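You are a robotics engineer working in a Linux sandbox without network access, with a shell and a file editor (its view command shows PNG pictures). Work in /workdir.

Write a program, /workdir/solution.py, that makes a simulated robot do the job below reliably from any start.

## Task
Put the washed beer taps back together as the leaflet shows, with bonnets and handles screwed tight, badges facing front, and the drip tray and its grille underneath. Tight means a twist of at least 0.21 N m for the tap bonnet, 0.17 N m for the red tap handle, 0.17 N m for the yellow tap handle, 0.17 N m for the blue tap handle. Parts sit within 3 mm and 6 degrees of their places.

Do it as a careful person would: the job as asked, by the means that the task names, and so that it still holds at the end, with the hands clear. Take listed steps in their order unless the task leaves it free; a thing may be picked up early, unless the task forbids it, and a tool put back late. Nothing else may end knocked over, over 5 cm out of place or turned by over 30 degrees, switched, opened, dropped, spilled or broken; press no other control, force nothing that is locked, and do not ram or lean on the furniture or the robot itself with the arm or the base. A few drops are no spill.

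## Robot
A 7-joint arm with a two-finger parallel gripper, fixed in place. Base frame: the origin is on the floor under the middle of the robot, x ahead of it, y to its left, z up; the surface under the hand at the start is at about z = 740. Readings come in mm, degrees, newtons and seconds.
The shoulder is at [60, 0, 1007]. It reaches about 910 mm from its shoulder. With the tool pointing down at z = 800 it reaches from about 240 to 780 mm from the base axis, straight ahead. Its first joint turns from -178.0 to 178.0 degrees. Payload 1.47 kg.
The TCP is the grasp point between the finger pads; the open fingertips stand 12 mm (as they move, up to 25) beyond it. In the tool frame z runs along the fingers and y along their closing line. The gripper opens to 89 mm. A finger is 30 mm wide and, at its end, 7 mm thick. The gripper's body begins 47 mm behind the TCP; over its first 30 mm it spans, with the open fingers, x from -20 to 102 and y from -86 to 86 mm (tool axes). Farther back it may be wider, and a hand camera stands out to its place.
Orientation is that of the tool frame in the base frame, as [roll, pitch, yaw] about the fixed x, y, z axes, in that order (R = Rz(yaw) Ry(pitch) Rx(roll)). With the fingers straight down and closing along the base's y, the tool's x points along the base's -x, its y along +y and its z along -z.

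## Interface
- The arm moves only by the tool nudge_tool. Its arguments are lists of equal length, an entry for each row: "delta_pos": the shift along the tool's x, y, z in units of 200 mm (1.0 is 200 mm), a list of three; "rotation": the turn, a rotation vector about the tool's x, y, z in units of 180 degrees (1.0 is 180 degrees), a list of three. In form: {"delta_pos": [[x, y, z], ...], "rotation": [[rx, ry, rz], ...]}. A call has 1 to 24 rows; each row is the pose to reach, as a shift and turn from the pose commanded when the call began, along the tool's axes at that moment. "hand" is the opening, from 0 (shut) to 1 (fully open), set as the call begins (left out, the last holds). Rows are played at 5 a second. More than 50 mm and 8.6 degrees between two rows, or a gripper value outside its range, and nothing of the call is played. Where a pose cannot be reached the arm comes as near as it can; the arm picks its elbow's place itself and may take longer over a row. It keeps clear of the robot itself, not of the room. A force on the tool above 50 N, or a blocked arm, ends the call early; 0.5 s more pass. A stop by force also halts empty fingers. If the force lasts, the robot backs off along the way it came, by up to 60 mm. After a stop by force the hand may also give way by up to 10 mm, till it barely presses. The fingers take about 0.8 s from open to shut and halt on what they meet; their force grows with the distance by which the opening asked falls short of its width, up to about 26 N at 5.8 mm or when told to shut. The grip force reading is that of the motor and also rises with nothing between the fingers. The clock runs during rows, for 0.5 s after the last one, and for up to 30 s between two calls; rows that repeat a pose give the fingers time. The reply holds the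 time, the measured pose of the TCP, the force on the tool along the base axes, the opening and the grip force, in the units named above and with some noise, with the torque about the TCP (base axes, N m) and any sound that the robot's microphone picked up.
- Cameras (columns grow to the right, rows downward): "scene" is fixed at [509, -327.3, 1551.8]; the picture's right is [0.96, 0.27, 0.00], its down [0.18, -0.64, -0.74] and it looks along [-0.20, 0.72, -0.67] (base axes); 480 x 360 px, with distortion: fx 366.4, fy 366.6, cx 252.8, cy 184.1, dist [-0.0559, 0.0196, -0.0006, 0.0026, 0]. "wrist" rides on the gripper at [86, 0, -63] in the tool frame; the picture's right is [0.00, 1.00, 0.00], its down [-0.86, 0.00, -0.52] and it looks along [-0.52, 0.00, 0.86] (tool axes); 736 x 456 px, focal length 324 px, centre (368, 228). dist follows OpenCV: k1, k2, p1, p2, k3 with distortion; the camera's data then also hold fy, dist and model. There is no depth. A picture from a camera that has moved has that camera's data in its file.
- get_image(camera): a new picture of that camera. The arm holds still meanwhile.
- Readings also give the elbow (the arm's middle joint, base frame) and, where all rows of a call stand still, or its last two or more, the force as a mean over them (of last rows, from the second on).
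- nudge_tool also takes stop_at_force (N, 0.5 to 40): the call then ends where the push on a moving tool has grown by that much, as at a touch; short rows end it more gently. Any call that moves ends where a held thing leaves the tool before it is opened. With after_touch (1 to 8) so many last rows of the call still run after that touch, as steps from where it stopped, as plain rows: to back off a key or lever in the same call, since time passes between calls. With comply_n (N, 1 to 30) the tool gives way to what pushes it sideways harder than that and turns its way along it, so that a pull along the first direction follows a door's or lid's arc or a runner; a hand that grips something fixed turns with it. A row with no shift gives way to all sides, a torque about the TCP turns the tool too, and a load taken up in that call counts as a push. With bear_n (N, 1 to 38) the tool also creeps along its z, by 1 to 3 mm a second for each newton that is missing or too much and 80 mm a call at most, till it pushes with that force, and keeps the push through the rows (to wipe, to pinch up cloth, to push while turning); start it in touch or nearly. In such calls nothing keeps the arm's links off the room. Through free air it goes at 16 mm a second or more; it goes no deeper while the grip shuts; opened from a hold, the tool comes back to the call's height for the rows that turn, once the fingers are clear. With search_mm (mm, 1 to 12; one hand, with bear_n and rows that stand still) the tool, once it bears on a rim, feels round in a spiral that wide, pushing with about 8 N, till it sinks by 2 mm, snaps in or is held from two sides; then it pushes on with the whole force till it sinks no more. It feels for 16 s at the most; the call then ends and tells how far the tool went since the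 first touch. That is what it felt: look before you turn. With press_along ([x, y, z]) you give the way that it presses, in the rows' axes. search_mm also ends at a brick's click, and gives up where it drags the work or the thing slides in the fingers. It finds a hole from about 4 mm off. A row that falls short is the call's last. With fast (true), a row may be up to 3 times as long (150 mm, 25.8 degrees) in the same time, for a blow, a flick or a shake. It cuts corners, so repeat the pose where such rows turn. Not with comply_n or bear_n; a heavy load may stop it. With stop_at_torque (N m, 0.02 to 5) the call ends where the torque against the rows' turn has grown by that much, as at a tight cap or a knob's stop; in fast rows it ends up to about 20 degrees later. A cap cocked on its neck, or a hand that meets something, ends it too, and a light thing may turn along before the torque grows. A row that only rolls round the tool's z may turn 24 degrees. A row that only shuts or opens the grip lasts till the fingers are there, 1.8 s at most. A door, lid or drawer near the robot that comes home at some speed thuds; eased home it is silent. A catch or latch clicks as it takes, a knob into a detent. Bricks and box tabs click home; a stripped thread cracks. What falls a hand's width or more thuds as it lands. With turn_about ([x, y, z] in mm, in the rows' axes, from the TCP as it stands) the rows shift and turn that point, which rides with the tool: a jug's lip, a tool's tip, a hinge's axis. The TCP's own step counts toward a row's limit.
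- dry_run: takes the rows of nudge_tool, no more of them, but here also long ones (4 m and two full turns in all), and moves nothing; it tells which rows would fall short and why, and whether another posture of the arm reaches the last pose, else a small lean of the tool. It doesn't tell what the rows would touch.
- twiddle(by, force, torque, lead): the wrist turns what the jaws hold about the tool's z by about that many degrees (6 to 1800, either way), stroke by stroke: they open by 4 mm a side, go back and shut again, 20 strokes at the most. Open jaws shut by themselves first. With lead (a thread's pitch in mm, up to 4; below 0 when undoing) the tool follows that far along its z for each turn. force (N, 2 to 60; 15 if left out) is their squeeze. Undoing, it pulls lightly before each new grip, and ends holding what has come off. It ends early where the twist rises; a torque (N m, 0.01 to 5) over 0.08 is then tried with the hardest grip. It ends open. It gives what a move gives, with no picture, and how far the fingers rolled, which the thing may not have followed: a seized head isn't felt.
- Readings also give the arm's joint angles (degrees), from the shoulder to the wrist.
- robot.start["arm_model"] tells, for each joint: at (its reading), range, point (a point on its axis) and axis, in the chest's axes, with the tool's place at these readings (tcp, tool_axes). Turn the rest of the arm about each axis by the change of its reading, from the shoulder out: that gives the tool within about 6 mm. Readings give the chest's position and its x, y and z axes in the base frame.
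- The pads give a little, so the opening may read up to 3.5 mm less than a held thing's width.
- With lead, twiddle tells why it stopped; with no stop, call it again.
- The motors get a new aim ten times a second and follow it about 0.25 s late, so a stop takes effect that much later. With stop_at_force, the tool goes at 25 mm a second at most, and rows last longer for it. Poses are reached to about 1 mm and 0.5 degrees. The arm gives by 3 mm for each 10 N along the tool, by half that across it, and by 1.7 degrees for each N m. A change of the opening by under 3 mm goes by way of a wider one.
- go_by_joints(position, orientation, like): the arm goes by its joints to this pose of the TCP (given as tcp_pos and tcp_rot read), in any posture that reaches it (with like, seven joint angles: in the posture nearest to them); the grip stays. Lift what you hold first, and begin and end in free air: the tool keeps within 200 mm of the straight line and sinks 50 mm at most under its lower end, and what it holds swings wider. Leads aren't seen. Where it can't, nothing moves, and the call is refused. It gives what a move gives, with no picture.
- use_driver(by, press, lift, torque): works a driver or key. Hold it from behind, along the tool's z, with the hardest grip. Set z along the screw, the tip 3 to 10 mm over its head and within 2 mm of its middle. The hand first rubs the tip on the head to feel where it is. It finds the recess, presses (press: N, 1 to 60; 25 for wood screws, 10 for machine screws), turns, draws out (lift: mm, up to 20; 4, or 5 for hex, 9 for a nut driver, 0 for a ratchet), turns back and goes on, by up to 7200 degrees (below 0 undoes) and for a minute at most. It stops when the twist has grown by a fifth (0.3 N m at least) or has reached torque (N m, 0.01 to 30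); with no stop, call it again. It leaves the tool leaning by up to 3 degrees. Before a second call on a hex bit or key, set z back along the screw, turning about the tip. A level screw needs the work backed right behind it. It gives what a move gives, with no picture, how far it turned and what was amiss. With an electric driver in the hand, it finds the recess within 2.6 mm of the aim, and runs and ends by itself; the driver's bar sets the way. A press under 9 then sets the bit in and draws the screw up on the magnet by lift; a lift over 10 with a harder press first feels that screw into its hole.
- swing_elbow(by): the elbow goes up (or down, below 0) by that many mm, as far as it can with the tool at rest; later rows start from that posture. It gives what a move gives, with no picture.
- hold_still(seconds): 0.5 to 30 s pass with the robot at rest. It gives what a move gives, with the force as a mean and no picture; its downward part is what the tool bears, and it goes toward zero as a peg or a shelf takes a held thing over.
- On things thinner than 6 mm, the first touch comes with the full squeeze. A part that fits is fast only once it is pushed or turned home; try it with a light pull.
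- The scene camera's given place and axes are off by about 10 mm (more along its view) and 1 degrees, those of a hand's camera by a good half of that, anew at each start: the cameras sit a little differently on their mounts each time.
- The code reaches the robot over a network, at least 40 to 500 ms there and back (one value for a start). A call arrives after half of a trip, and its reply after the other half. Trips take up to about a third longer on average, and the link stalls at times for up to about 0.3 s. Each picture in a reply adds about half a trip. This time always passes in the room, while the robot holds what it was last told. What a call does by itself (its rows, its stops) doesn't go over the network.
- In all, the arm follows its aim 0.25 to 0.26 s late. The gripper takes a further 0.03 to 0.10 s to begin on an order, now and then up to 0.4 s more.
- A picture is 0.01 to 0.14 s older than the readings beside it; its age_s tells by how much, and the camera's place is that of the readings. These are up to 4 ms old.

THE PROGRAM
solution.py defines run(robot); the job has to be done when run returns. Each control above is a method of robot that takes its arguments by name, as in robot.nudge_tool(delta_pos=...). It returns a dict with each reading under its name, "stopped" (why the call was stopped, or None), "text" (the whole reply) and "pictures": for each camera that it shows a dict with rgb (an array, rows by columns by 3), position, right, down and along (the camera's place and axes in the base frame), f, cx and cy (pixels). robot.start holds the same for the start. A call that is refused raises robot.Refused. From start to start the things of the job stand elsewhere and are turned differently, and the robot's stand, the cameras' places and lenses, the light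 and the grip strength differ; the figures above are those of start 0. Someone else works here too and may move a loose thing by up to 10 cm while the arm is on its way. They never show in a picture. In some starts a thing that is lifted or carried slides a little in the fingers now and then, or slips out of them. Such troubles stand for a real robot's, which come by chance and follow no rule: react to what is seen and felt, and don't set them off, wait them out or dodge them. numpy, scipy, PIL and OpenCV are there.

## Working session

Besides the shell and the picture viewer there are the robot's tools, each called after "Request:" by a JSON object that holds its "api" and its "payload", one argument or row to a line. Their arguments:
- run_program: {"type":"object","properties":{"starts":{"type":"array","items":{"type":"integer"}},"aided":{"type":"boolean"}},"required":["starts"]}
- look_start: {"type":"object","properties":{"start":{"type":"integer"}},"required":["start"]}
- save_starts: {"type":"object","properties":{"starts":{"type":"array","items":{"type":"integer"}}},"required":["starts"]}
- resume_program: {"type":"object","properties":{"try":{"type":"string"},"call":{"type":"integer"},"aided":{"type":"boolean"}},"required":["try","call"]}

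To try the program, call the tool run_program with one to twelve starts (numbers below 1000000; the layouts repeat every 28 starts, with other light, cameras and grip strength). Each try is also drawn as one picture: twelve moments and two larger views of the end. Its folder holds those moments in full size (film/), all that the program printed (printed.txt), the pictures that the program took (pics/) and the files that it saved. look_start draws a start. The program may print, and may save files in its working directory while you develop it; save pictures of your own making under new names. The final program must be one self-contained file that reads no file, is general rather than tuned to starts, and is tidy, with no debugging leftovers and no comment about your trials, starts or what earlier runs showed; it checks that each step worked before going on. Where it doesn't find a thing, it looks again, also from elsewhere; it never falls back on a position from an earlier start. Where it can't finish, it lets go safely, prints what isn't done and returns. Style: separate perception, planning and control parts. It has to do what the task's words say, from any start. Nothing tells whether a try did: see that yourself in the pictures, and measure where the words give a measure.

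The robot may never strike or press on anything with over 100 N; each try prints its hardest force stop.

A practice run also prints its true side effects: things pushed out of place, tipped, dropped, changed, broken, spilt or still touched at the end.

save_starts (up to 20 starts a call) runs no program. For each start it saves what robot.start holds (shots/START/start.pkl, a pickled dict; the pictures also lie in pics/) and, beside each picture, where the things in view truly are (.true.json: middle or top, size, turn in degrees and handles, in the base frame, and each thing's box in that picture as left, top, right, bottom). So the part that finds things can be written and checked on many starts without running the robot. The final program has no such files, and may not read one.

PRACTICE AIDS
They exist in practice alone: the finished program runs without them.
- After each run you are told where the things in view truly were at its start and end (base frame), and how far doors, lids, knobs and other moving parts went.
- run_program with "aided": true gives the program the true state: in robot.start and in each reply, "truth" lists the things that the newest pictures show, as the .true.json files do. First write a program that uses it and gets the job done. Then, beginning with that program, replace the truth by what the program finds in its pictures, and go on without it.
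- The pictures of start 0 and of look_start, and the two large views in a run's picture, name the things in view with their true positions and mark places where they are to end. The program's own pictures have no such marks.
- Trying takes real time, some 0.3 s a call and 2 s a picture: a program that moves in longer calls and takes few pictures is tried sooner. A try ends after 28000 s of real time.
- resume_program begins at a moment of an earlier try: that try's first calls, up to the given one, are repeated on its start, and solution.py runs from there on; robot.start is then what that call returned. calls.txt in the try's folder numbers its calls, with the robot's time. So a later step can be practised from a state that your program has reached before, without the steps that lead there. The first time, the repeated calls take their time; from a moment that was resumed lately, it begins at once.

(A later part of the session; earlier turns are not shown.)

```bash
cd /workdir; cat src/75_hand.py
```

```text
# ======================================================================================
# Control: looking round, fetching and carrying
# ======================================================================================

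# Tool poses in the tower's frame (point, yaw, pitch) from which the whole work place is seen.
SURVEY = [((-215, 30, 330), -30, 22), ((-270, 220, 330), -25, 10), ((-290, 290, 290), -5, 0),
          ((-230, -190, 330), -50, 0), ((-230, -260, 330), -130, -10), ((-60, -290, 310), -180, -28),
          ((-15, 0, 375), -180, -27), ((-150, 230, 320), -180, -20), ((-250, 130, 330), -270, 0),
          ((-110, -190, 330), -265, 22)]
SURE_RATING, LEAST_RATING = 0.64, 0.42

# Shifts along a seat's x and y, and turns about its z, with which a part that catches is tried again.
ROUND_NUDGES = [(*(radius * heading(angle))[:2], 0.0)
                for radius, angles in ((1.8, range(0, 360, 90)), (3.5, range(22, 360, 45))) for angle in angles]
BADGE_NUDGES = [sign * np.array(nudge) for nudge in ((0, 2.5, 0), (0, 0, 3), (1.5, 0, 0), (0, 4.5, 0), (0, 0, 6), (3, 0, 0))
                for sign in (1, -1)]


def within_reach(pose):
    """The pose, turned and drawn in as far as the arm needs."""
    for _ in range(40):
        posture = Posture.of(pose)
        if abs(posture.twist) > WIDEST_TWIST - 8:
            pose = replace(pose, yaw=pose.yaw + 4 * np.sign(posture.twist))
        elif posture.stretch > LONGEST_STRETCH - 14:
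            pose = pose.shifted(-10 * heading(azimuth(pose.point)))
    return pose


def survey_poses(tower):
    return [within_reach(Pose(tower.outer(point), tower.yaw + yaw, pitch)) for point, yaw, pitch in SURVEY]


def first_survey(arm):
    """Find the tower from high up, look at the bench from all round it, and build the scene."""
    views, sightings = [], []
    for side in (20, 60, -25, 0, 40, -50):
        pose = Pose(SHOULDER * [1, 1, 0] + 340 * heading(side) + (NOMINAL_BENCH_Z + 430) * UP, side - 40.0)
        (arm.move if views else arm.jump)(pose)
        views.append(arm.look())
        sightings.append(find_tower(views[-1]))
        if sightings[-1][1] > 0.75:
            break
    rough, score = max(sightings, key=lambda sighting: sighting[1])
    if score < 0.55:
        raise Trouble("the tower is nowhere to be seen")
    survey = survey_poses(rough)
    for pose in survey:
        arm.move(pose, rest=2)
        views.append(arm.look())
    calibrate(arm.mount, views)
    tower, support = refine_tower(views[-len(survey):], rough)
    if support < GOOD_SUPPORT:
        raise Trouble("the tower's place could not be measured")
    return Scene(tower, survey, views[-len(survey):])


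class Hand:
    """Goes about the scene without touching it, takes things up and sets them down."""

    def __init__(self, arm, scene):
        self.arm, self.scene = arm, scene
        self.thing, self.held = None, None
        self.perch = arm.aim

    def room(self, opening):
        load = [solid.within(self.held) for solid in self.thing.body] if self.thing else []
        return Room(self.scene.solids(self.thing), self.scene.floor, opening, load)

    def travel(self, goal, opening=None):
        arm = self.arm
        if goal.bent_up != arm.aim.bent_up:
            tower = self.scene.tower
            spot = tower.outer((-90, np.copysign(290, tower.inner(goal.point)[1] - 150), 280))
            switch = within_reach(unwound(Pose(spot, azimuth(spot) - 180, -15.0)))
            postures = [switch, replace(switch, pitch=-80.0, bent_up=True)]
            self.travel(postures[arm.aim.bent_up], opening)
            arm.jump(postures[goal.bent_up])
        way = self.room(max(arm.opening, opening or 0.0)).route(arm.aim, goal)
        if way is None:
            raise NoWay("there is no clear way")
        if len(way) > 1 and not self.thing:
            arm.move(way[0], opening=opening, rest=0)
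            arm.raise_elbow()
            way, opening = way[1:], None
        arm.move(*way, opening=opening)
        arm.raise_elbow()
        self.perch = goal

    def back_off(self):
        """Go up again to where the last way through free air ended."""
        arm = self.arm
        if np.linalg.norm((self.perch.point - arm.aim.point)[:2]) < 80 and self.perch.point[2] > arm.aim.point[2]:
            arm.go(arm.aim.at_height(self.perch.point[2]), step=10.0, stop_at_force=20)

    def look_from(self, poses):
        """Pictures from these poses, each raised as far as is needed to be well clear."""
        arm, views, room = self.arm, [], self.room(FULL_OPENING)
        for pose in poses:
            raised = (within_reach(pose.raised(rise)) for rise in range(0, 200, 20))
            clear = next((higher for higher in raised if room.clearance(higher) > 15), None)
            if clear:
                with suppress(NoWay):
                    self.travel(clear)
                    if arm.opening < FULL_OPENING - 5:
                        arm.set_opening(FULL_OPENING)
                    views.append(arm.look())
        return views

    def look_around(self, point):
        """Pictures of a spot from three sides."""
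        back = azimuth(point) - 180
        above = point + 170 * UP
        return self.look_from([Pose(above - 20 * heading(back + turn), back + turn, -12.0) for turn in (70, 0, -70)])

    def look_elsewhere(self):
        """Look for the missing things from other places than before."""
        shifts = self.scene.tower.axes @ np.array([[45, -45, -40], [-45, 45, -40]]).T
        for shift in shifts.T:
            if self.scene.missing():
                self.scene.take_stock(self.look_from([pose.shifted(shift) for pose in self.scene.survey]))

    def look_at(self, point):
        """Pictures of a point on the tower from both its sides."""
        back = azimuth(point) - 180
        return self.look_from([Pose(point + 50 * UP + 40 * heading(back), back + turn, -10.0) for turn in (100, -100)])

    def sightings(self, thing, seat):
        """Look for a lost thing further and further afield; yields where it may be, with a rating."""
        scene = self.scene
        last = thing.middle * [1, 1, 0] + scene.floor * UP
        if thing.kind not in PANS and np.linalg.norm((last - seat.origin)[:2]) < 30:
            views = self.look_at(seat.outer(HEIGHT[thing.kind] * UP))
            found, support = over_seat(thing, views, seat)
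            yield found if thing.kind not in RINGS or recognised(found, views, scene.wood) else None, support + 0.1
        close = self.look_around(last)
        yield from scene.sight_standing(thing, close, scene.around(last, 140)) if close else ()
        yield from scene.sight(thing, close, last)
        wide = self.look_from(scene.survey)
        yield from scene.sight_standing(thing, wide, Plan(scene.tower, WORK_X, WORK_Y, 1.5))
        spots = scene.novelties(wide, last)
        print('      novelties', [scene.tower.inner(spot)[:2] for spot in spots])
        for spot in spots[:8]:
            yield from scene.sight(thing, wide + close + self.look_around(spot), spot)

    def search(self, thing, seat):
        """Take the first sure sighting of a lost thing, or else the best; False if none will do."""
        best, top = None, LEAST_RATING
        for found, rating in self.sightings(thing, seat):
            print('      sighting', found and (self.scene.tower.inner(found.middle), found.axis, self.scene.vacant(found)), f'{rating:.2f}')
            if found and self.scene.vacant(found):
                rating -= 0.15 * sum(np.linalg.norm(found.middle - place) < 10 for place in thing.false_places)
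                best, top = (found, rating) if rating > top else (best, top)
                if top >= SURE_RATING:
                    break
        if best:
            thing.frame = best.frame
            self.scene.things.append(thing)
        return bool(best)

    def choose(self, things, tap):
        """Of some things, the one that is easiest to get, and its grip."""
        for plan in (plan_transfer, plan_detour):
            options = [(thing, plan(self.scene, thing, tap)) for thing in things]
            options = [(thing, grip) for thing, grip in options if grip]
            if options:
                return min(options, key=lambda option: option[1].cost)
        raise Hopeless("it is out of reach" if things else "it is nowhere to be seen")

    def look_again(self, thing):
        """Measure from three sides where a loose thing is; returns how far from its known place."""
        before = thing.middle
        if not self.scene.find_again(thing, self.look_around(before)):
            self.scene.lose(thing)
            raise Trouble("it is no longer where it was")
        return np.linalg.norm(thing.middle - before)

    def fetch(self, kind, tap):
        """Take up a part of this kind, after a last look at it from close by."""
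        scene, checked = self.scene, False
        if not scene.loose(kind, tap):
            self.look_elsewhere()
        if not scene.loose(kind, tap):
            self.search(Thing(kind, Frame(scene.survey[0].point, np.eye(3)), tap * (kind in COLOURED)), scene.seat(kind, tap))
        thing, grip = self.choose(scene.loose(kind, tap), tap)
        for _ in range(4):
            thing.missed_grips += (grip.pose,)
            self.travel(grip.pose.raised(grip.hover), grip.opening)
            hold = thing.frame.inverse() @ grip.pose.frame
            if scene.in_place(thing, self.arm.look()) or checked:
                return self.grasp(thing, replace(grip, pose=Pose.of(thing.frame @ hold, grip.pose.yaw, grip.pose.bent_up)))
            thing.missed_grips = thing.missed_grips[:-1]
            checked = self.look_again(thing) < 3.0
            thing, grip = self.choose([thing], tap)
        raise Trouble("it does not keep still")

    def grasp(self, thing, grip):
        arm, pose = self.arm, grip.pose
        arm.go(pose.raised(grip.hover - 3), pose.raised(3.0), pose, step=5.0, stop_at_force=5)
        miss = pose.frame.inner(arm.pose.point)
        note(arm, f"miss {miss}")
        if arm.pose.point[2] - pose.point[2] > 3.0:
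            self.scene.lose(thing)
            raise Trouble("the fingers met something on their way down to it")
        if abs(miss[1]) > 0.9:
            arm.go(arm.aim.shifted(-np.clip(miss[1], -1.8, 1.8) * pose.axes[:, 1]), stop_at_force=5)
        width = arm.set_opening(0.0)
        if abs(width - WIDTH[thing.kind] + 0.5) > 2.2:
            arm.set_opening(max(grip.opening, width + 4))
            thing.false_places += (thing.middle,)
            self.scene.lose(thing)
            raise Trouble(f"the fingers shut to {width:.1f} mm on it")
        self.thing, self.held, thing.missed_grips = thing, hold_of(thing, pose), thing.missed_grips[:-1]
        self.held.origin[[0, 2]] += (pose.point - arm.pose.point) @ pose.axes[:, [0, 2]]
        arm.load_width = WIDTH[thing.kind]
        if not arm.go(pose.raised(1.1 * grip.hover), step=10.0, stop_at_force=12, rest=0):
            self.release(8)
            thing.missed_grips += (pose,)
            raise Trouble("it does not come free")

    def bring(self, plan, rise):
        """Carry the load to some height over where a plan wants the tool; the plan's result or None.

        The load is looked at there, and the plan is made anew if it has moved in the fingers.
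        """
        arm, thing = self.arm, self.thing
        for _ in range(3):
            thing.frame = arm.tool @ self.held
            placing = plan(arm.pose)
            if placing is None:
                return None
            self.travel(placing.pose.raised(rise))
            moved = in_fingers(replace(thing, frame=arm.tool @ self.held), arm.look())
            if moved is None:
                break
            self.held = arm.tool.inverse() @ moved
        return placing

    def lower(self, rest, force, below=8.0):
        """Lower the hand till it meets something; returns how high over the given pose it then is."""
        arm, slow = self.arm, rest.raised(5.0)
        if arm.aim.point[2] < slow.point[2] + 3 or arm.go(slow, step=5.0, stop_at_force=force, rest=0):
            arm.go(rest.raised(-below), step=2.5, stop_at_force=force)
        return arm.pose.point[2] - rest.point[2]

    def feel_in(self, seated, seat, slack, force, nudges):
        """Lower the load to its seat; returns how high over that it then is.

        Where it catches more than slack too high, it is lowered again at the place to which the
        hand has given way, at the same place, and with each nudge round the deepest place so far.
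        """
        arm, height = self.arm, self.lower(seated, force)
        trial, lowest, pending = seated, np.inf, []
        for _ in range(2 * len(nudges)):
            note(arm, f"{'rests' if height < slack else 'catches'} at {height:.1f} off {(arm.pose.point - seated.point) @ seat.axes[:, :2]} turn {trial.yaw - seated.yaw:.0f}")
            if height < lowest - 0.8:
                nudged = [trial.shifted(seat.axes @ (x, y, 0)).turned_about(seat.origin, turn) for x, y, turn in nudges]
                lowest, pending = height, [trial.shifted((arm.pose.point - trial.point) * [1, 1, 0]), trial, *nudged, trial]
            if height < slack or not pending:
                break
            trial = pending.pop(0)
            arm.move(arm.aim.raised(5.0), trial.at_height(arm.aim.point[2] + 5.0), step=4.0)
            height = self.lower(trial, force)
        return height

    def release(self, play):
        thing, self.thing = self.thing, None
        thing.frame, self.arm.load_width = self.arm.tool @ self.held, 0.0
        self.arm.set_opening(WIDTH[thing.kind] + play)

    def set_down(self, tap):
        """Set the load down where it is easy to take up again, and see how it has come to rest."""
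        thing = self.thing
        stopover = self.bring(lambda pose: plan_stopover(self.scene, thing, tap, pose), 35.0)
        if stopover is None:
            return self.lay_aside()
        rest = stopover.pose.frame @ self.held
        if thing.kind == "badge" and rest.axes[2, 2] > 0.9:
            self.feel_in(stopover.pose, rest, 4.0, 5, BADGE_NUDGES)
        else:
            self.lower(stopover.pose, 5, below=25.0)
        self.release(8)
        thing.frame, thing.missed_grips, thing.false_places = rest, (), ()
        self.back_off()
        self.look_again(thing)

    def lay_aside(self):
        """Lower the load onto a free part of the bench, however it hangs, and let go of it there."""
        thing = self.thing
        spot = next(iter(self.scene.free_spots(thing)), self.scene.survey[1].point * [1, 1, 0] + self.scene.floor * UP)
        low = Pose(spot + 20 * UP, azimuth(spot) - 180, -20.0)
        self.travel(low.raised(150))
        self.lower(low, 5, below=0.0)
        self.release(12)
        self.scene.lose(thing)
        self.arm.move(low.raised(150))

    def straighten(self):
        """Rise out of a strained posture and take an easy one."""
        arm, high = self.arm, self.scene.floor + 430
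        arm.go(arm.aim.at_height(high), stop_at_force=15)
        side = azimuth(arm.aim.point)
        self.perch = Pose(SHOULDER * [1, 1, 0] + 380 * heading(side) + high * UP, side - 180)
        arm.jump(self.perch)

    def recover(self, trouble, tap):
        """After some trouble, get the hand empty and into free air."""
        arm, thing = self.arm, self.thing
        if thing and isinstance(trouble, Slipped):
            thing.frame, thing.false_places, self.thing, arm.load_width = trouble.tool @ self.held, (), None, 0.0
            self.scene.lose(thing)
            arm.set_opening(WIDTH[thing.kind] + 6)
        self.back_off()
        if isinstance(trouble, Strained):
            self.straighten()
        if self.thing:
            self.set_down(tap)

    def let_go(self, trouble, tap):
        """When a step is given up, leave nothing in the hand."""
        for _ in range(3):
            try:
                return self.recover(trouble, tap)
            except (Trouble, self.arm.robot.Refused) as problem:
                trouble = problem
        if self.thing:
            with suppress(Trouble):
                self.lower(self.arm.aim.at_height(self.scene.floor + 30), 5)
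            self.scene.lose(self.thing)
            self.release(12)

    def park(self):
        """End high up and clear of everything."""
        try:
            self.travel(self.scene.survey[0])
        except (Trouble, self.arm.robot.Refused):
            self.arm.go(self.arm.aim.raised(80), stop_at_force=5)
```

```bash
cd /workdir; cat src/80_fitting.py src/90_run.py
```

```text
# ======================================================================================
# Control: fitting the parts
# ======================================================================================

THREAD_PITCH, THREAD_LENGTH = 1.5, 4.5
TIGHT = {"bonnet": 0.21, "handle": 0.17}
SNUG = 0.12
SLACK = {"badge": 7.5, "bonnet": 4.0, "handle": 4.0, "tray": 4.0, "grille": 4.5}
FUNNEL_HEIGHT, PUSHER_REACH = 12.3, 16.2


class Fitter:
    """Puts one part in its place, makes it fast, and checks that it is there."""

    def __init__(self, hand, kind, tap):
        self.hand, self.arm, self.scene = hand, hand.arm, hand.scene
        self.kind, self.tap, self.seat = kind, tap, hand.scene.seat(kind, tap)
        self.turned, self.felt_home = 0.0, False

    @property
    def thing(self):
        return self.hand.thing or self.scene.fitted(self.kind, self.tap)

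    def place(self):
        """Put the held part on its seat and let go; False if that can't be done the way it is held."""
        hand, kind, thing = self.hand, self.kind, self.thing
        placing = hand.bring(lambda pose: plan_placing(self.scene, thing, self.tap, pose), entry_height(kind))
        if placing is None:
            return False
        height = self.insert(placing.pose)
        self.turned, self.felt_home = 0.0, kind not in SCREWED and abs(height) < 2.5
        if placing.stroke:
            self.stroke(placing.stroke, 15.0, stop_at_torque=SNUG)
        hand.release({"tray": 13, "grille": 9}.get(kind, 7))
        thing.frame, thing.fitted_at = self.seat @ Frame.flat(-TRAY_STAGE * (kind == "tray"), 0, 0), self.tap
        return True

    def insert(self, seated):
        """Lower the part till it can be let go; returns how far it is over its seat or its thread."""
        hand, kind = self.hand, self.kind
        if kind == "grille":
            return hand.lower(seated, 4)
        slack = SLACK.get(kind, STUD_TOP - SEAT[kind] - 8.0)
        if kind == "badge":
            height, slack = hand.feel_in(seated, self.seat, slack, 5, BADGE_NUDGES), FUNNEL_HEIGHT
        else:
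            height = hand.feel_in(seated.raised(THREAD_LENGTH * (kind in SCREWED)), self.seat, slack, 8, ROUND_NUDGES)
        if height >= slack:
            raise Trouble("it does not go in")
        if height < -3.5 and kind in SCREWED:
            raise Trouble("it does not meet its thread")
        return height

    def adopt(self, thing):
        """Count a part as put in if it was found to have dropped onto its seat or its thread."""
        *aside, height = self.seat.inner(thing.frame.origin)
        if thing.kind == self.kind and np.hypot(*aside) < 2.0 and abs(height) < 2.5 + THREAD_LENGTH * (self.kind in SCREWED):
            thing.frame, thing.fitted_at = self.seat, self.tap
            self.felt_home = self.kind not in SCREWED

    def finish(self):
        """Bring the part from where it was put to where it has to be, and check that."""
        {"bonnet": self.tighten, "handle": self.tighten, "tray": self.push_home, "grille": self.bed_in}.get(
            self.kind, self.confirm)()

    def shows_seated(self, views):
        found, support = refined(self.thing, views, "z")
        note(self.arm, f"inspect {found.name} {self.seat.inner(found.frame.origin)} support {support:.2f}")
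        return support > 0.4 and abs(self.seat.inner(found.frame.origin)[2]) < 2.5

    def confirm(self):
        """Rise clear of the part. Unless it was felt to arrive on its seat, it has to be seen there."""
        arm, kind = self.arm, self.kind
        if np.linalg.norm(arm.aim.point - self.thing.middle) < 50:
            arm.move(arm.aim.raised(55 if kind == "badge" else entry_height(kind)), step=20.0)
        if not (self.felt_home or self.shows_seated([arm.look()])
                or self.shows_seated(self.hand.look_at(self.seat.outer(HEIGHT[kind] * UP)))):
            self.scene.lose(self.thing)
            raise Trouble("it is not to be seen in its place")

    def stroke(self, angle, step, **options):
        """Shut the fingers and turn the part clockwise by up to an angle; True if it went all the way."""
        arm, start = self.arm, self.arm.aim
        turns = np.linspace(0, angle, int(np.ceil(angle / step)) + 1)
        rows = [start.turned_about(self.seat.origin, -turn).raised(-THREAD_PITCH * turn / 360) for turn in turns]
        free = arm.play(rows[:1] + rows, 0.0, fast=abs(start.pitch) > 0.1, **options)
        note(arm, f"{self.turned:.0f} + {start.yaw - arm.aim.yaw:.0f} pitch {arm.aim.pitch:.0f}")
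        self.turned += start.yaw - arm.aim.yaw
        if abs(arm.opening - WIDTH[self.kind]) > 3.0:
            raise Slipped(arm.tool)
        return free

    def next_stroke(self, strokes, angle, step, **options):
        """Open the fingers, turn them back, and make a stroke."""
        arm = self.arm
        start = strokes.pose.raised(max(THREAD_LENGTH - THREAD_PITCH * self.turned / 360, 0.0))
        back = start.yaw - arm.aim.yaw
        shares = np.linspace(1, 0, int(abs(back) / 21) + 2)[1:]
        rows = [start.turned_about(self.seat.origin, -back * share) for share in shares]
        if not arm.play([arm.aim] + rows, WIDTH[self.kind] + 8, fast=True):
            raise Trouble("the hand does not turn freely round it")
        return self.stroke(min(angle, strokes.stroke), step, **options)

    def run_down(self, strokes):
        """Turn the part till its twist is over what counts as tight; False if it never gets so."""
        for _ in range(int(1800 / strokes.stroke) + 2):
            if not self.next_stroke(strokes, LONGEST_STROKE, 17.0, stop_at_torque=SNUG):
                self.next_stroke(strokes, 88, 22.0, stop_at_torque=TIGHT[self.kind] + 0.03)
                if "torque" in self.arm.stopped:
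                    return True
        return False

    def tighten(self):
        """A stroke that is stopped springs back, so the last ones are let slip in the pads."""
        arm, kind, thing = self.arm, self.kind, self.thing
        strokes = plan_strokes(self.scene, thing, self.tap)
        if strokes is None:
            raise Hopeless("there is no room to turn it")
        if abs(strokes.pose.pitch - arm.aim.pitch) > 1.5 or np.linalg.norm(strokes.pose.point - arm.aim.point) > 25:
            self.hand.back_off()
            self.hand.travel(strokes.pose.raised(entry_height(kind) + THREAD_LENGTH), WIDTH[kind] + 8)
            if self.hand.lower(strokes.pose.raised(THREAD_LENGTH), 6, below=0.0) > 3.0:
                raise Trouble("the fingers do not get round it")
        try:
            if not self.run_down(strokes):
                raise Hopeless("it does not get tight")
            self.felt_home = self.turned > 0.85 * 360 * THREAD_LENGTH / THREAD_PITCH
            for _ in range(3):
                spy(arm, kind)
                self.next_stroke(strokes, 66, 22.0)
                if arm.reading["ft_torque"][2] >= TIGHT[kind]:
                    break
        except Slipped:
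            self.scene.lose(thing)
            raise
        finally:
            arm.set_opening(WIDTH[kind] + 8)
        spy(arm, kind)
        self.confirm()

    def push_home(self):
        """Push the tray to the back of its holder with the shut fingertips."""
        arm, tower, tray = self.arm, self.scene.tower, self.thing
        self.hand.back_off()
        behind = TRAY_X - TRAY_HALF[0] - TRAY_STAGE - 20
        pusher = unwound(Pose(tower.outer((behind, 0, 12 + fingertip_depth(0))), tower.yaw - 90, 0.0, 15.0))
        self.hand.travel(pusher.raised(35), 0.0)
        arm.move(pusher, step=15.0)
        arm.go(pusher.shifted(55 * tower.axes[:, 0]), step=4.0, stop_at_force=8)
        front = tower.inner(arm.pose.point)[0]
        note(arm, f"pushed {tower.inner(arm.pose.point)}")
        arm.move(pusher, pusher.raised(35), step=15.0)
        if abs(front - (TRAY_X - TRAY_HALF[0] - PUSHER_REACH)) > 2.5:
            tray.frame = self.seat @ Frame.flat(front + PUSHER_REACH + TRAY_HALF[0] - TRAY_X, 0, 0)
            raise Trouble("it does not slide home in its holder")
        found, support = refined(replace(tray, frame=self.seat), [arm.look()], "xyc", (5, 3, 2))
        miss = self.seat.inverse() @ found.frame
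        note(arm, f"tray {miss.origin} {miss.yaw:.1f} {support:.2f}")
        tray.frame = self.seat @ Frame.flat(*miss.origin / 2) if support > GOOD_SUPPORT and np.linalg.norm(miss.origin) < 2.8 else self.seat

    def bed_in(self):
        """Feel how high the grille's ends lie, and ease in any that rests on the tray's rim."""
        arm, hand, level = self.arm, self.hand, 0
        opening = WIDTH["grille"] + 9
        ends = [grip.pose.raised(-TIP_LIFT) for grip in pan_grips(self.thing, arm.aim.pitch if arm.aim.bent_up else -55, False)]
        ends.sort(key=lambda end: np.linalg.norm(end.point - arm.aim.point))
        for end in ends * 4:
            if np.linalg.norm(end.point - arm.aim.point) > 15:
                hand.back_off()
                hand.travel(end.raised(HOVER["grille"]), opening)
            else:
                arm.move(end.raised(8.0), step=4.0)
            height = hand.lower(end, 3)
            note(arm, f"grille end at {height:.1f}")
            level = level + 1 if -2.5 < height < SLACK["grille"] else 0
            if level == 2:
                return hand.back_off()
            if not level:
                if height > 13.0 or arm.set_opening(0.0) < WIDTH["grille"] / 2:
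                    break
                try:
                    hand.feel_in(end, self.seat, SLACK["grille"] - 0.5, 4, ROUND_NUDGES)
                finally:
                    arm.set_opening(opening)
        self.scene.lose(self.thing)
        raise Trouble("it does not lie level in the tray")


# ======================================================================================
# The job
# ======================================================================================

LOWER_PARTS = ("washer", "seal", "bonnet", "collar")
AFTER_BADGES = ([(kind, "blue") for kind in LOWER_PARTS + ("handle",)]
                + [(kind, tap) for tap in ("yellow", "red") for kind in LOWER_PARTS]
                + [("handle", "yellow"), ("handle", "red"), ("tray", "holder"), ("grille", "holder")])
MOST_TRIES = 10


def steps(scene):
    return [("badge", tap) for tap in plan_badges(scene)] + AFTER_BADGES


def do_step(hand, kind, tap):
    """Fit one part; returns None, or why that could not be done."""
    scene, fitter, trouble, reason = hand.scene, Fitter(hand, kind, tap), None, "no grip suits it"
    for _ in range(MOST_TRIES):
        try:
            if trouble:
                hand.recover(trouble, tap)
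                trouble = None
            while scene.lost:
                thing = scene.lost[-1]
                if hand.search(thing, fitter.seat):
                    note(hand.arm, f"found {scene.tower.inner(thing.middle)} axis {thing.axis}")
                    fitter.adopt(thing)
                scene.lost.remove(thing)
            if not fitter.thing:
                hand.fetch(kind, tap)
                if not fitter.place():
                    hand.set_down(tap)
                    continue
            fitter.finish()
            return None
        except (Trouble, hand.arm.robot.Refused) as problem:
            trouble, reason = problem, str(problem)
            note(hand.arm, f"TROUBLE {trouble} at {hand.scene.tower.inner(hand.arm.pose.point)}")
            spy(hand.arm, kind)
            if isinstance(trouble, Hopeless):
                break
    hand.let_go(trouble, tap)
    return reason


def run(robot):
    arm = Arm(robot)
    try:
        hand = Hand(arm, first_survey(arm))
        hand.look_elsewhere()
    except (Trouble, robot.Refused) as problem:
        print(f"Nothing is done: {problem}.")
        return
    undone = {}
    for kind, tap in steps(hand.scene):
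        waits = any(place == tap and other != "badge" and not hand.scene.fitted(other, tap) for other, place in undone)
        reason = "a part under it is not in place" if waits else do_step(hand, kind, tap)
        if reason:
            undone[kind, tap] = reason
    hand.park()
    for (kind, tap), reason in undone.items():
        print(f"Not done: the {kind} ({tap}), because {reason}.")
    if not undone:
        print("All parts are in place, and the bonnets and handles are tight.")
```

```bash
cd /workdir; cat src/50_scene.py src/47_fallen.py
```

```text
# ======================================================================================
# Perception: the whole scene
# ======================================================================================

WORK_X, WORK_Y = (-345.0, 150.0), (-490.0, 350.0)
STOCK = ([(kind, "", 3) for kind in RINGS + ("bonnet",)] + [("tray", "", 1), ("grille", "", 1)]
         + [(kind, colour, 1) for kind in COLOURED for colour in TAP_Y])


class Scene:
    """What is known of the bench."""

    def __init__(self, tower, survey, views):
        self.tower, self.floor = tower, tower.origin[2]
        self.survey, self.first_views = survey, views
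        colours = [wood_colour(view, Plan(tower, WORK_X, WORK_Y, 4.0), 0.3) for view in views]
        self.wood = np.median([colour for colour in colours if colour is not None], axis=0)
        self.leaflet = leaflet_solid(find_leaflet(views, self.wood, tower)[0])
        self.things, self.lost, self.clutter, self.spots, self.slots = [], [], [], [], []
        self.take_stock(views)
        self.racks = [thing.frame.origin for thing in self.things if thing.kind in COLOURED]

    def loose(self, kind, colour=""):
        return [thing for thing in self.things
                if thing.kind == kind and thing.colour in ("", colour) and not thing.fitted_at]

    def fitted(self, kind, tap):
        return next((thing for thing in self.things if (thing.kind, thing.fitted_at) == (kind, tap)), None)

    def missing(self):
        return [f"{colour} {kind}".strip() for kind, colour, count in STOCK
                if sum((thing.kind, thing.colour) == (kind, colour) for thing in self.things) < count]

    def lose(self, thing):
        """A thing is no longer where it was taken to be."""
        thing.fitted_at = ""
        self.things.remove(thing)
        self.lost.append(thing)

    def seat(self, kind, tap):
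        """Where a part belongs."""
        if kind == "grille":
            tray = self.fitted("tray", tap)
            return (tray.frame if tray else self.seat("tray", tap)) @ Frame.flat(0, 0, SEAT["grille"] - SEAT["tray"])
        x = {"tray": TRAY_X, "badge": 0.0}.get(kind, STUD_X)
        return self.tower @ Frame.flat(x, TAP_Y.get(tap, 0.0), SEAT[kind])

    def solids(self, without=None, at_tap=None):
        """All obstacles but one thing, and but the stud that is being worked on with its parts."""
        things = [thing for thing in self.things
                  if thing is not without and (thing.fitted_at != at_tap or thing.kind == "badge")]
        return (tower_solids(self.tower, at_tap) + [self.leaflet] + self.clutter
                + [solid for thing in things for solid in thing.solids])

    def supposing(self, thing, frame, fitted_at=""):
        """Copies of the scene and of one of its things, with that thing elsewhere."""
        scene, moved = copy(self), replace(thing, frame=frame, fitted_at=fitted_at)
        scene.things = [moved if other is thing else other for other in self.things]
        return scene, moved

    def free_slots(self, badge):
        return [slot for slot in self.slots
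                if all(np.linalg.norm(other.frame.origin - slot.origin) > 20 for other in self.things if other is not badge)]

    def free_spots(self, thing):
        """A few roomy spots on the bench, neither very near to the robot nor far from it."""
        room = Space(self.solids(thing)).distance(self.spots + 3 * UP, 120.0)
        rating = room - 0.25 * np.abs(np.linalg.norm(self.spots[:, :2], axis=1) - 520)
        chosen = []
        for index in np.argsort(-rating):
            if room[index] > HEIGHT[thing.kind] / 2 + 15 and all(np.linalg.norm(self.spots[index] - spot) > 70 for spot in chosen):
                chosen.append(self.spots[index])
        return chosen[:3]

    def around(self, point, span):
        return Plan(Frame(point * [1, 1, 0] + self.floor * UP, self.tower.axes), (-span, span), (-span, span), 1.5)

    def vacant(self, place, but=None):
        """Whether no loose thing that is known is where this one would be."""
        return all(np.linalg.norm(place.middle - other.middle) > 12 for other in self.things
                   if other is not but and not other.fitted_at and other.kind not in PANS)

    def spot(self, kinds, views, plan):
        """Loose things of these kinds that stand upright in some views, the clearest first."""
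        found = []
        if set(kinds) & {*RINGS, "bonnet"}:
            found += find_sleeves(views, self.wood, plan)
        if "handle" in kinds:
            found += find_handles(views, self.wood, plan)
        if "badge" in kinds:
            found += find_badges(views, self.wood, plan)
        found += [find_pan(kind, views, self.wood, plan) for kind in PANS if kind in kinds]
        return [thing for thing, support in sorted(found, key=lambda fit: -fit[1])
                if support > GOOD_SUPPORT and thing.kind in kinds]

    def take_stock(self, views):
        """Find the things that are missing so far, and what else stands on the bench."""
        kinds = {name.split()[-1] for name in self.missing()}
        for thing in self.spot(kinds, views, Plan(self.tower, WORK_X, WORK_Y, 1.5)):
            if thing.name in self.missing() and self.vacant(thing):
                self.things.append(thing)
                self.slots += [thing.frame] if thing.kind == "badge" else []
        self.clutter, self.spots = find_clutter(self.first_views, self.wood, self.tower, self.leaflet, self.things)

    def in_place(self, thing, view):
        """Whether a view from close by shows a loose thing at its known place, which it then refines."""
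        again, _ = refined(thing, [view], thing.freedom, (5, 3, 2), thing.pivot)
        shift, turn = again.middle - thing.middle, turn_vector(again.frame.axes @ thing.frame.axes.T)
        print('      hover', shift, turn, f'{backing(view, again.frame, again.shape):.2f}')
        if np.linalg.norm(shift) > 2.5 or np.linalg.norm(turn) > 3.0 or backing(view, again.frame, again.shape) < 0.5:
            return False
        thing.frame = thing.pivot @ Frame(shift / 2, turn_by(turn / 2)) @ thing.pivot.inverse() @ thing.frame
        return True

    def find_again(self, thing, views):
        """Bring a loose thing's place up to date; False if the views don't show it about there."""
        again, support = refined(thing, views, thing.freedom, (7, 4, 3, 2), thing.pivot)
        print('      again', again.middle - thing.middle, f'{support:.2f}')
        if support < GOOD_SUPPORT - 0.1 * thing.lying:
            return False
        thing.frame = again.frame
        return True

    def novelties(self, views, near):
        """The spots on the bench that look different from the first survey, the likeliest first."""
        plan = Plan(self.tower, (-400, 220), (-560, 420), 1.5)
        news = np.max([changes(self.first_views, views, self.wood, plan, height) for height in (6, 18)], axis=0)
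        _, _, stats, middles = cv2.connectedComponentsWithStats(np.uint8(news > 0.45))
        known = Space([self.leaflet] + [solid for thing in self.things for solid in thing.solids if thing.kind not in PANS])
        rated = []
        for area, middle in zip(stats[1:, cv2.CC_STAT_AREA], middles[1:]):
            spot = plan.point(*middle)
            if area > 12 and known.distance(spot + 5 * UP, 20.0) > 2.0:
                on_rack = any(np.linalg.norm(spot - rack) < 40 for rack in self.racks)
                rated.append((np.linalg.norm(spot - near) + 250 * on_rack - 50 * np.log(min(area, 200)), spot))
        return [spot for _, spot in sorted(rated, key=lambda entry: entry[0])]

    def open_views(self, views, spot):
        """The nearest few of the views in which neither the tower nor the leaflet hides a spot."""
        space = Space(tower_solids(self.tower) + [self.leaflet])
        views = [view for view in views if view.shows(spot[None])[0]
                 and space.distance(np.linspace(spot + 10 * UP, view.eye, 80)[3:], 10.0).min() > 0]
        return sorted(views, key=lambda view: np.linalg.norm(view.eye - spot))[:6]

    def sight_standing(self, thing, views, plan):
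        """Sightings of a lost thing at the places on a plan where one like it seems to stand."""
        for found in self.spot({thing.kind}, views, plan):
            if found.name == thing.name and self.vacant(found):
                yield from self.sight(thing, views, found.frame.origin * [1, 1, 0] + self.floor * UP, found)

    def sight(self, thing, views, spot, standing=None):
        """The ways in which a lost thing may be at a spot, each with a rating, the best first."""
        views = self.open_views(views, spot)
        if len(views) < 2:
            return
        slots = [slot for slot in self.free_slots(thing) if thing.kind == "badge" and np.linalg.norm(slot.origin - spot) < 50]
        fits = [find_fallen(thing, views, spot)] + [fit for slot in slots for fit in settled(replace(thing, frame=slot), views)]
        if standing:
            found, support = refined(standing, views, standing.freedom + "z", pivot=standing.pivot)
            fits.append((found, support + 0.1 * (not slots)))
        for found, support in sorted(fits, key=lambda fit: -fit[1]):
            yield recognised(found, views, self.wood), support + 0.12 * (thing.kind in PANS + ("badge",))


# ======================================================================================
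# Perception: things that have fallen
# ======================================================================================


def changes(before, after, wood, plan, height):
    """How much of what two rounds of pictures show at each cell is new, and not bare bench."""
    total, count = 0.0, 0.0
    for view in after:
        earlier = min(before, key=lambda other: np.linalg.norm(other.eye - view.eye))
        (old, seen_old), (new, seen_new) = (plan.draw(one, against_wood(one.smooth, wood), height) for one in (earlier, view))
        seen = seen_old & seen_new
        if np.linalg.norm(earlier.eye - view.eye) < 8.0 and seen.sum() > 100:
            old += np.median((new - old)[seen], axis=0)
            change = np.maximum(np.maximum(new - cv2.dilate(old, None), cv2.erode(old, None) - new), 0)
            change = ramp(np.linalg.norm(change / np.float32([0.25, 0.12, 0.18]), axis=-1), 0.3, 1.0)
            total = total + seen * cv2.blur(change * ramp(oddness(new), 0.5, 1.0), (7, 7))
            count = count + seen
    return total / (count + 0.7) + np.zeros(plan.local.shape[:2])


def resting_frames(kind):
    """The ways in which a part can rest on a level, with its middle over the origin."""
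    if kind in PANS:
        return [Frame.flat(0, 0, 0, yaw) for yaw in range(0, 180, 3)]
    half, thick = HEIGHT[kind] / 2, {"badge": BADGE_HALF, "handle": 10.5}.get(kind, RADIUS[kind])
    tips = {"badge": (90, -90), "handle": (87,)}.get(kind, (90,))
    frames = [Frame.flat(0, 0, thick, yaw) @ Frame(np.zeros(3), turn_by([0, tip, 0])) @ Frame.flat(0, 0, -half)
              for tip in tips for yaw in range(0, 180 if kind in RINGS else 360, 8 if kind == "handle" else 12)]
    ends = {"badge": (), "bonnet": (0, 180)}.get(kind, (0,))
    return frames + [Frame(half * UP, turn_by([tip, 0, 0])) @ Frame.flat(0, 0, -half) for tip in ends]


def find_fallen(thing, views, spot):
    """The best placement of a part near a spot on the bench, however it lies, and its support."""
    reach = TRAY_HALF[1] if thing.kind in PANS else HEIGHT[thing.kind] / 2
    span = 16.0 + 0.6 * reach
    plan, level = Plan(Frame(spot, np.eye(3)), *[(-span - reach - 25, span + reach + 25)] * 2, 1.5), 12.0
    near = np.abs(plan.local).max(axis=-1) < span
    fields = [[cv2.GaussianBlur(layer, (0, 0), 0.7) for layer in edge_field(view, plan, level)] for view in views]
    guesses = []
    for rest, floor in product(resting_frames(thing.kind), (0.0, 5.0, 10.0, 15.0)):
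        guess = replace(thing, frame=Frame(spot + floor * UP, np.eye(3)) @ rest)
        votes = []
        for view, field in zip(views, fields):
            outline = guess.shape(guess.frame.inner(view.eye))
            points, ahead = (view.on_level(view.project(guess.frame.outer(outline[:, :3] + step * outline[:, 3:])), spot[2] + level)
                             for step in (0.0, 0.5))
            votes.append(edge_votes(field, plan, np.hstack([(points - spot) * [1, 1, 0], ahead - points])))
        _, score, _, cell = cv2.minMaxLoc(np.where(near, np.mean(votes, axis=0), -1.0))
        guesses.append((score, replace(guess, frame=Frame(plan.point(*cell) - spot, np.eye(3)) @ guess.frame)))
    fits, tried = [], []
    for _, guess in sorted(guesses, key=lambda entry: -entry[0]):
        if len(tried) < 6 and all(np.linalg.norm(turn_vector(guess.frame.axes @ other.T)) > 20 for other in tried):
            tried.append(guess.frame.axes)
            fits += settled(guess, views)
    return max(fits, key=lambda fit: fit[1])


def settled(thing, views):
    """A part fitted as it rests now, and fitted with any tilt, which has to be the clearly better."""
    doubt = 0.05 if thing.kind in COLOURED else 0.12
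    tilted, support = refined(thing, views, "xyzabc", (5, 4, 3, 2, 2), thing.pivot)
    return [refined(thing, views, thing.freedom + "z", (5, 4, 3, 2, 2), thing.pivot), (tilted, support - doubt)]


def upper_skin(thing):
    """Points on the side of a part that is turned up, where its colour shows."""
    kind = thing.kind
    if thing.lying:
        return thing.frame.outer(line(0.35 * HEIGHT[kind] * UP, 0.85 * HEIGHT[kind] * UP, 0.5)[:, :3]) + 0.85 * RADIUS[kind] * UP
    return thing.middle + arc(HEIGHT[kind] / 2 * UP, 0.75 * RADIUS[kind])[:, :3]


def face_tones(badge, views, wood):
    """The tones on the side of a badge that is taken for its face; wood's if no view faces that."""
    facing = [view for view in views if unit(badge.frame.inner(view.eye) - BADGE_CENTRE * UP)[0] < -0.3]
    return tones_at(facing, wood, badge.frame.outer(arc((-BADGE_HALF, 0, BADGE_CENTRE), 23.0, plane=(1, 2))[:, :3]))


def bore_contrast(bonnet, views):
    """How clearly the wide bore shows in a bonnet's foot; middling if no view faces the foot."""
    bore, contrasts = arc((0, 0, 0), BONNET_BORE, spacing=1.0), []
    for view in views:
        if unit(bonnet.frame.inner(view.eye))[2] < -0.3:
            points, tangents = bonnet.frame.outer(bore[:, :3]), bore[:, 3:] @ bonnet.frame.axes.T
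            contrasts.append(np.median(nearest_edges(view, points, tangents, 1.5)[2]))
    return np.median(contrasts) if contrasts else 15.0


def recognised(thing, views, wood):
    """A fitted outline turned the way round that the pictures show; None if its colour is wrong."""
    kind = thing.kind
    if kind in PANS:
        return thing
    if kind == "badge":
        sides = [(side, face_tones(side, views, wood)) for side in (thing, thing.reversed)]
        faces = [side for side, tones in sides if paints(tones)[thing.colour] > 0.1]
        backs = [side.reversed for side, tones in sides if tones[0] < -0.55 and greyness(tones) > 0.5]
        return next(iter(faces + backs), None)
    tones = tones_at(views, wood, upper_skin(thing))
    if kind in RINGS:
        right, reverse = name_ring(tones) == kind and oddness(tones) > 0.6, thing.axis[2] < 0
    elif kind == "bonnet":
        right, reverse = greyness(tones) > 0.5, bore_contrast(thing.reversed, views) > bore_contrast(thing, views)
    else:
        right, reverse = paints(tones)[thing.colour] > 0.1, False
    return (thing.reversed if reverse else thing) if right else None


def over_seat(thing, views, seat):
    """A part on the upright through its seat, at the height that the views bear out best, and its support."""
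    top = 14.0 if thing.kind == "badge" else STUD_TOP - SEAT[thing.kind]
    fits = [refined(replace(thing, frame=seat @ Frame.flat(0, 0, rise)), views, "z") for rise in np.arange(0, top + 2, 3.0)]
    return max(fits, key=lambda fit: fit[1] - 0.002 * abs(seat.inner(fit[0].frame.origin)[2]))


def in_fingers(thing, view):
    """Where a held thing is, if it has slid or swung between the pads; None if it has not."""
    tool = view.tool
    closing = tool.axes[:, 1]
    upward = unit(UP - closing[2] * closing)
    pads = Frame(tool.outer((fingertip_depth(view.opening) - 6) * UP), np.column_stack([np.cross(closing, upward), closing, upward]))

    def moved(slide, swing):
        return pads @ Frame(-slide * UP, turn_by([0, swing, 0])) @ pads.inverse() @ thing.frame

    def rating(change):
        return backing(view, moved(*change), thing.shape) - 0.002 * abs(change[0]) - 0.005 * abs(change[1])

    unmoved = max(rating((slide, 0)) for slide in range(-3, 2))
    if unmoved >= (0.3 if thing.kind == "badge" else 0.5):
        return None
    swings = np.linspace(-1, 1, 13) * (9 if thing.kind == "handle" else 18)
    change = max(product(np.arange(-2.0, min(HEIGHT[thing.kind], 21.0)), swings), key=rating)
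    print('      in fingers', change, f'{unmoved:.2f} {rating(change):.2f}')
    return moved(*change) if rating(change) >= max(0.55, unmoved + 0.2) else None
```

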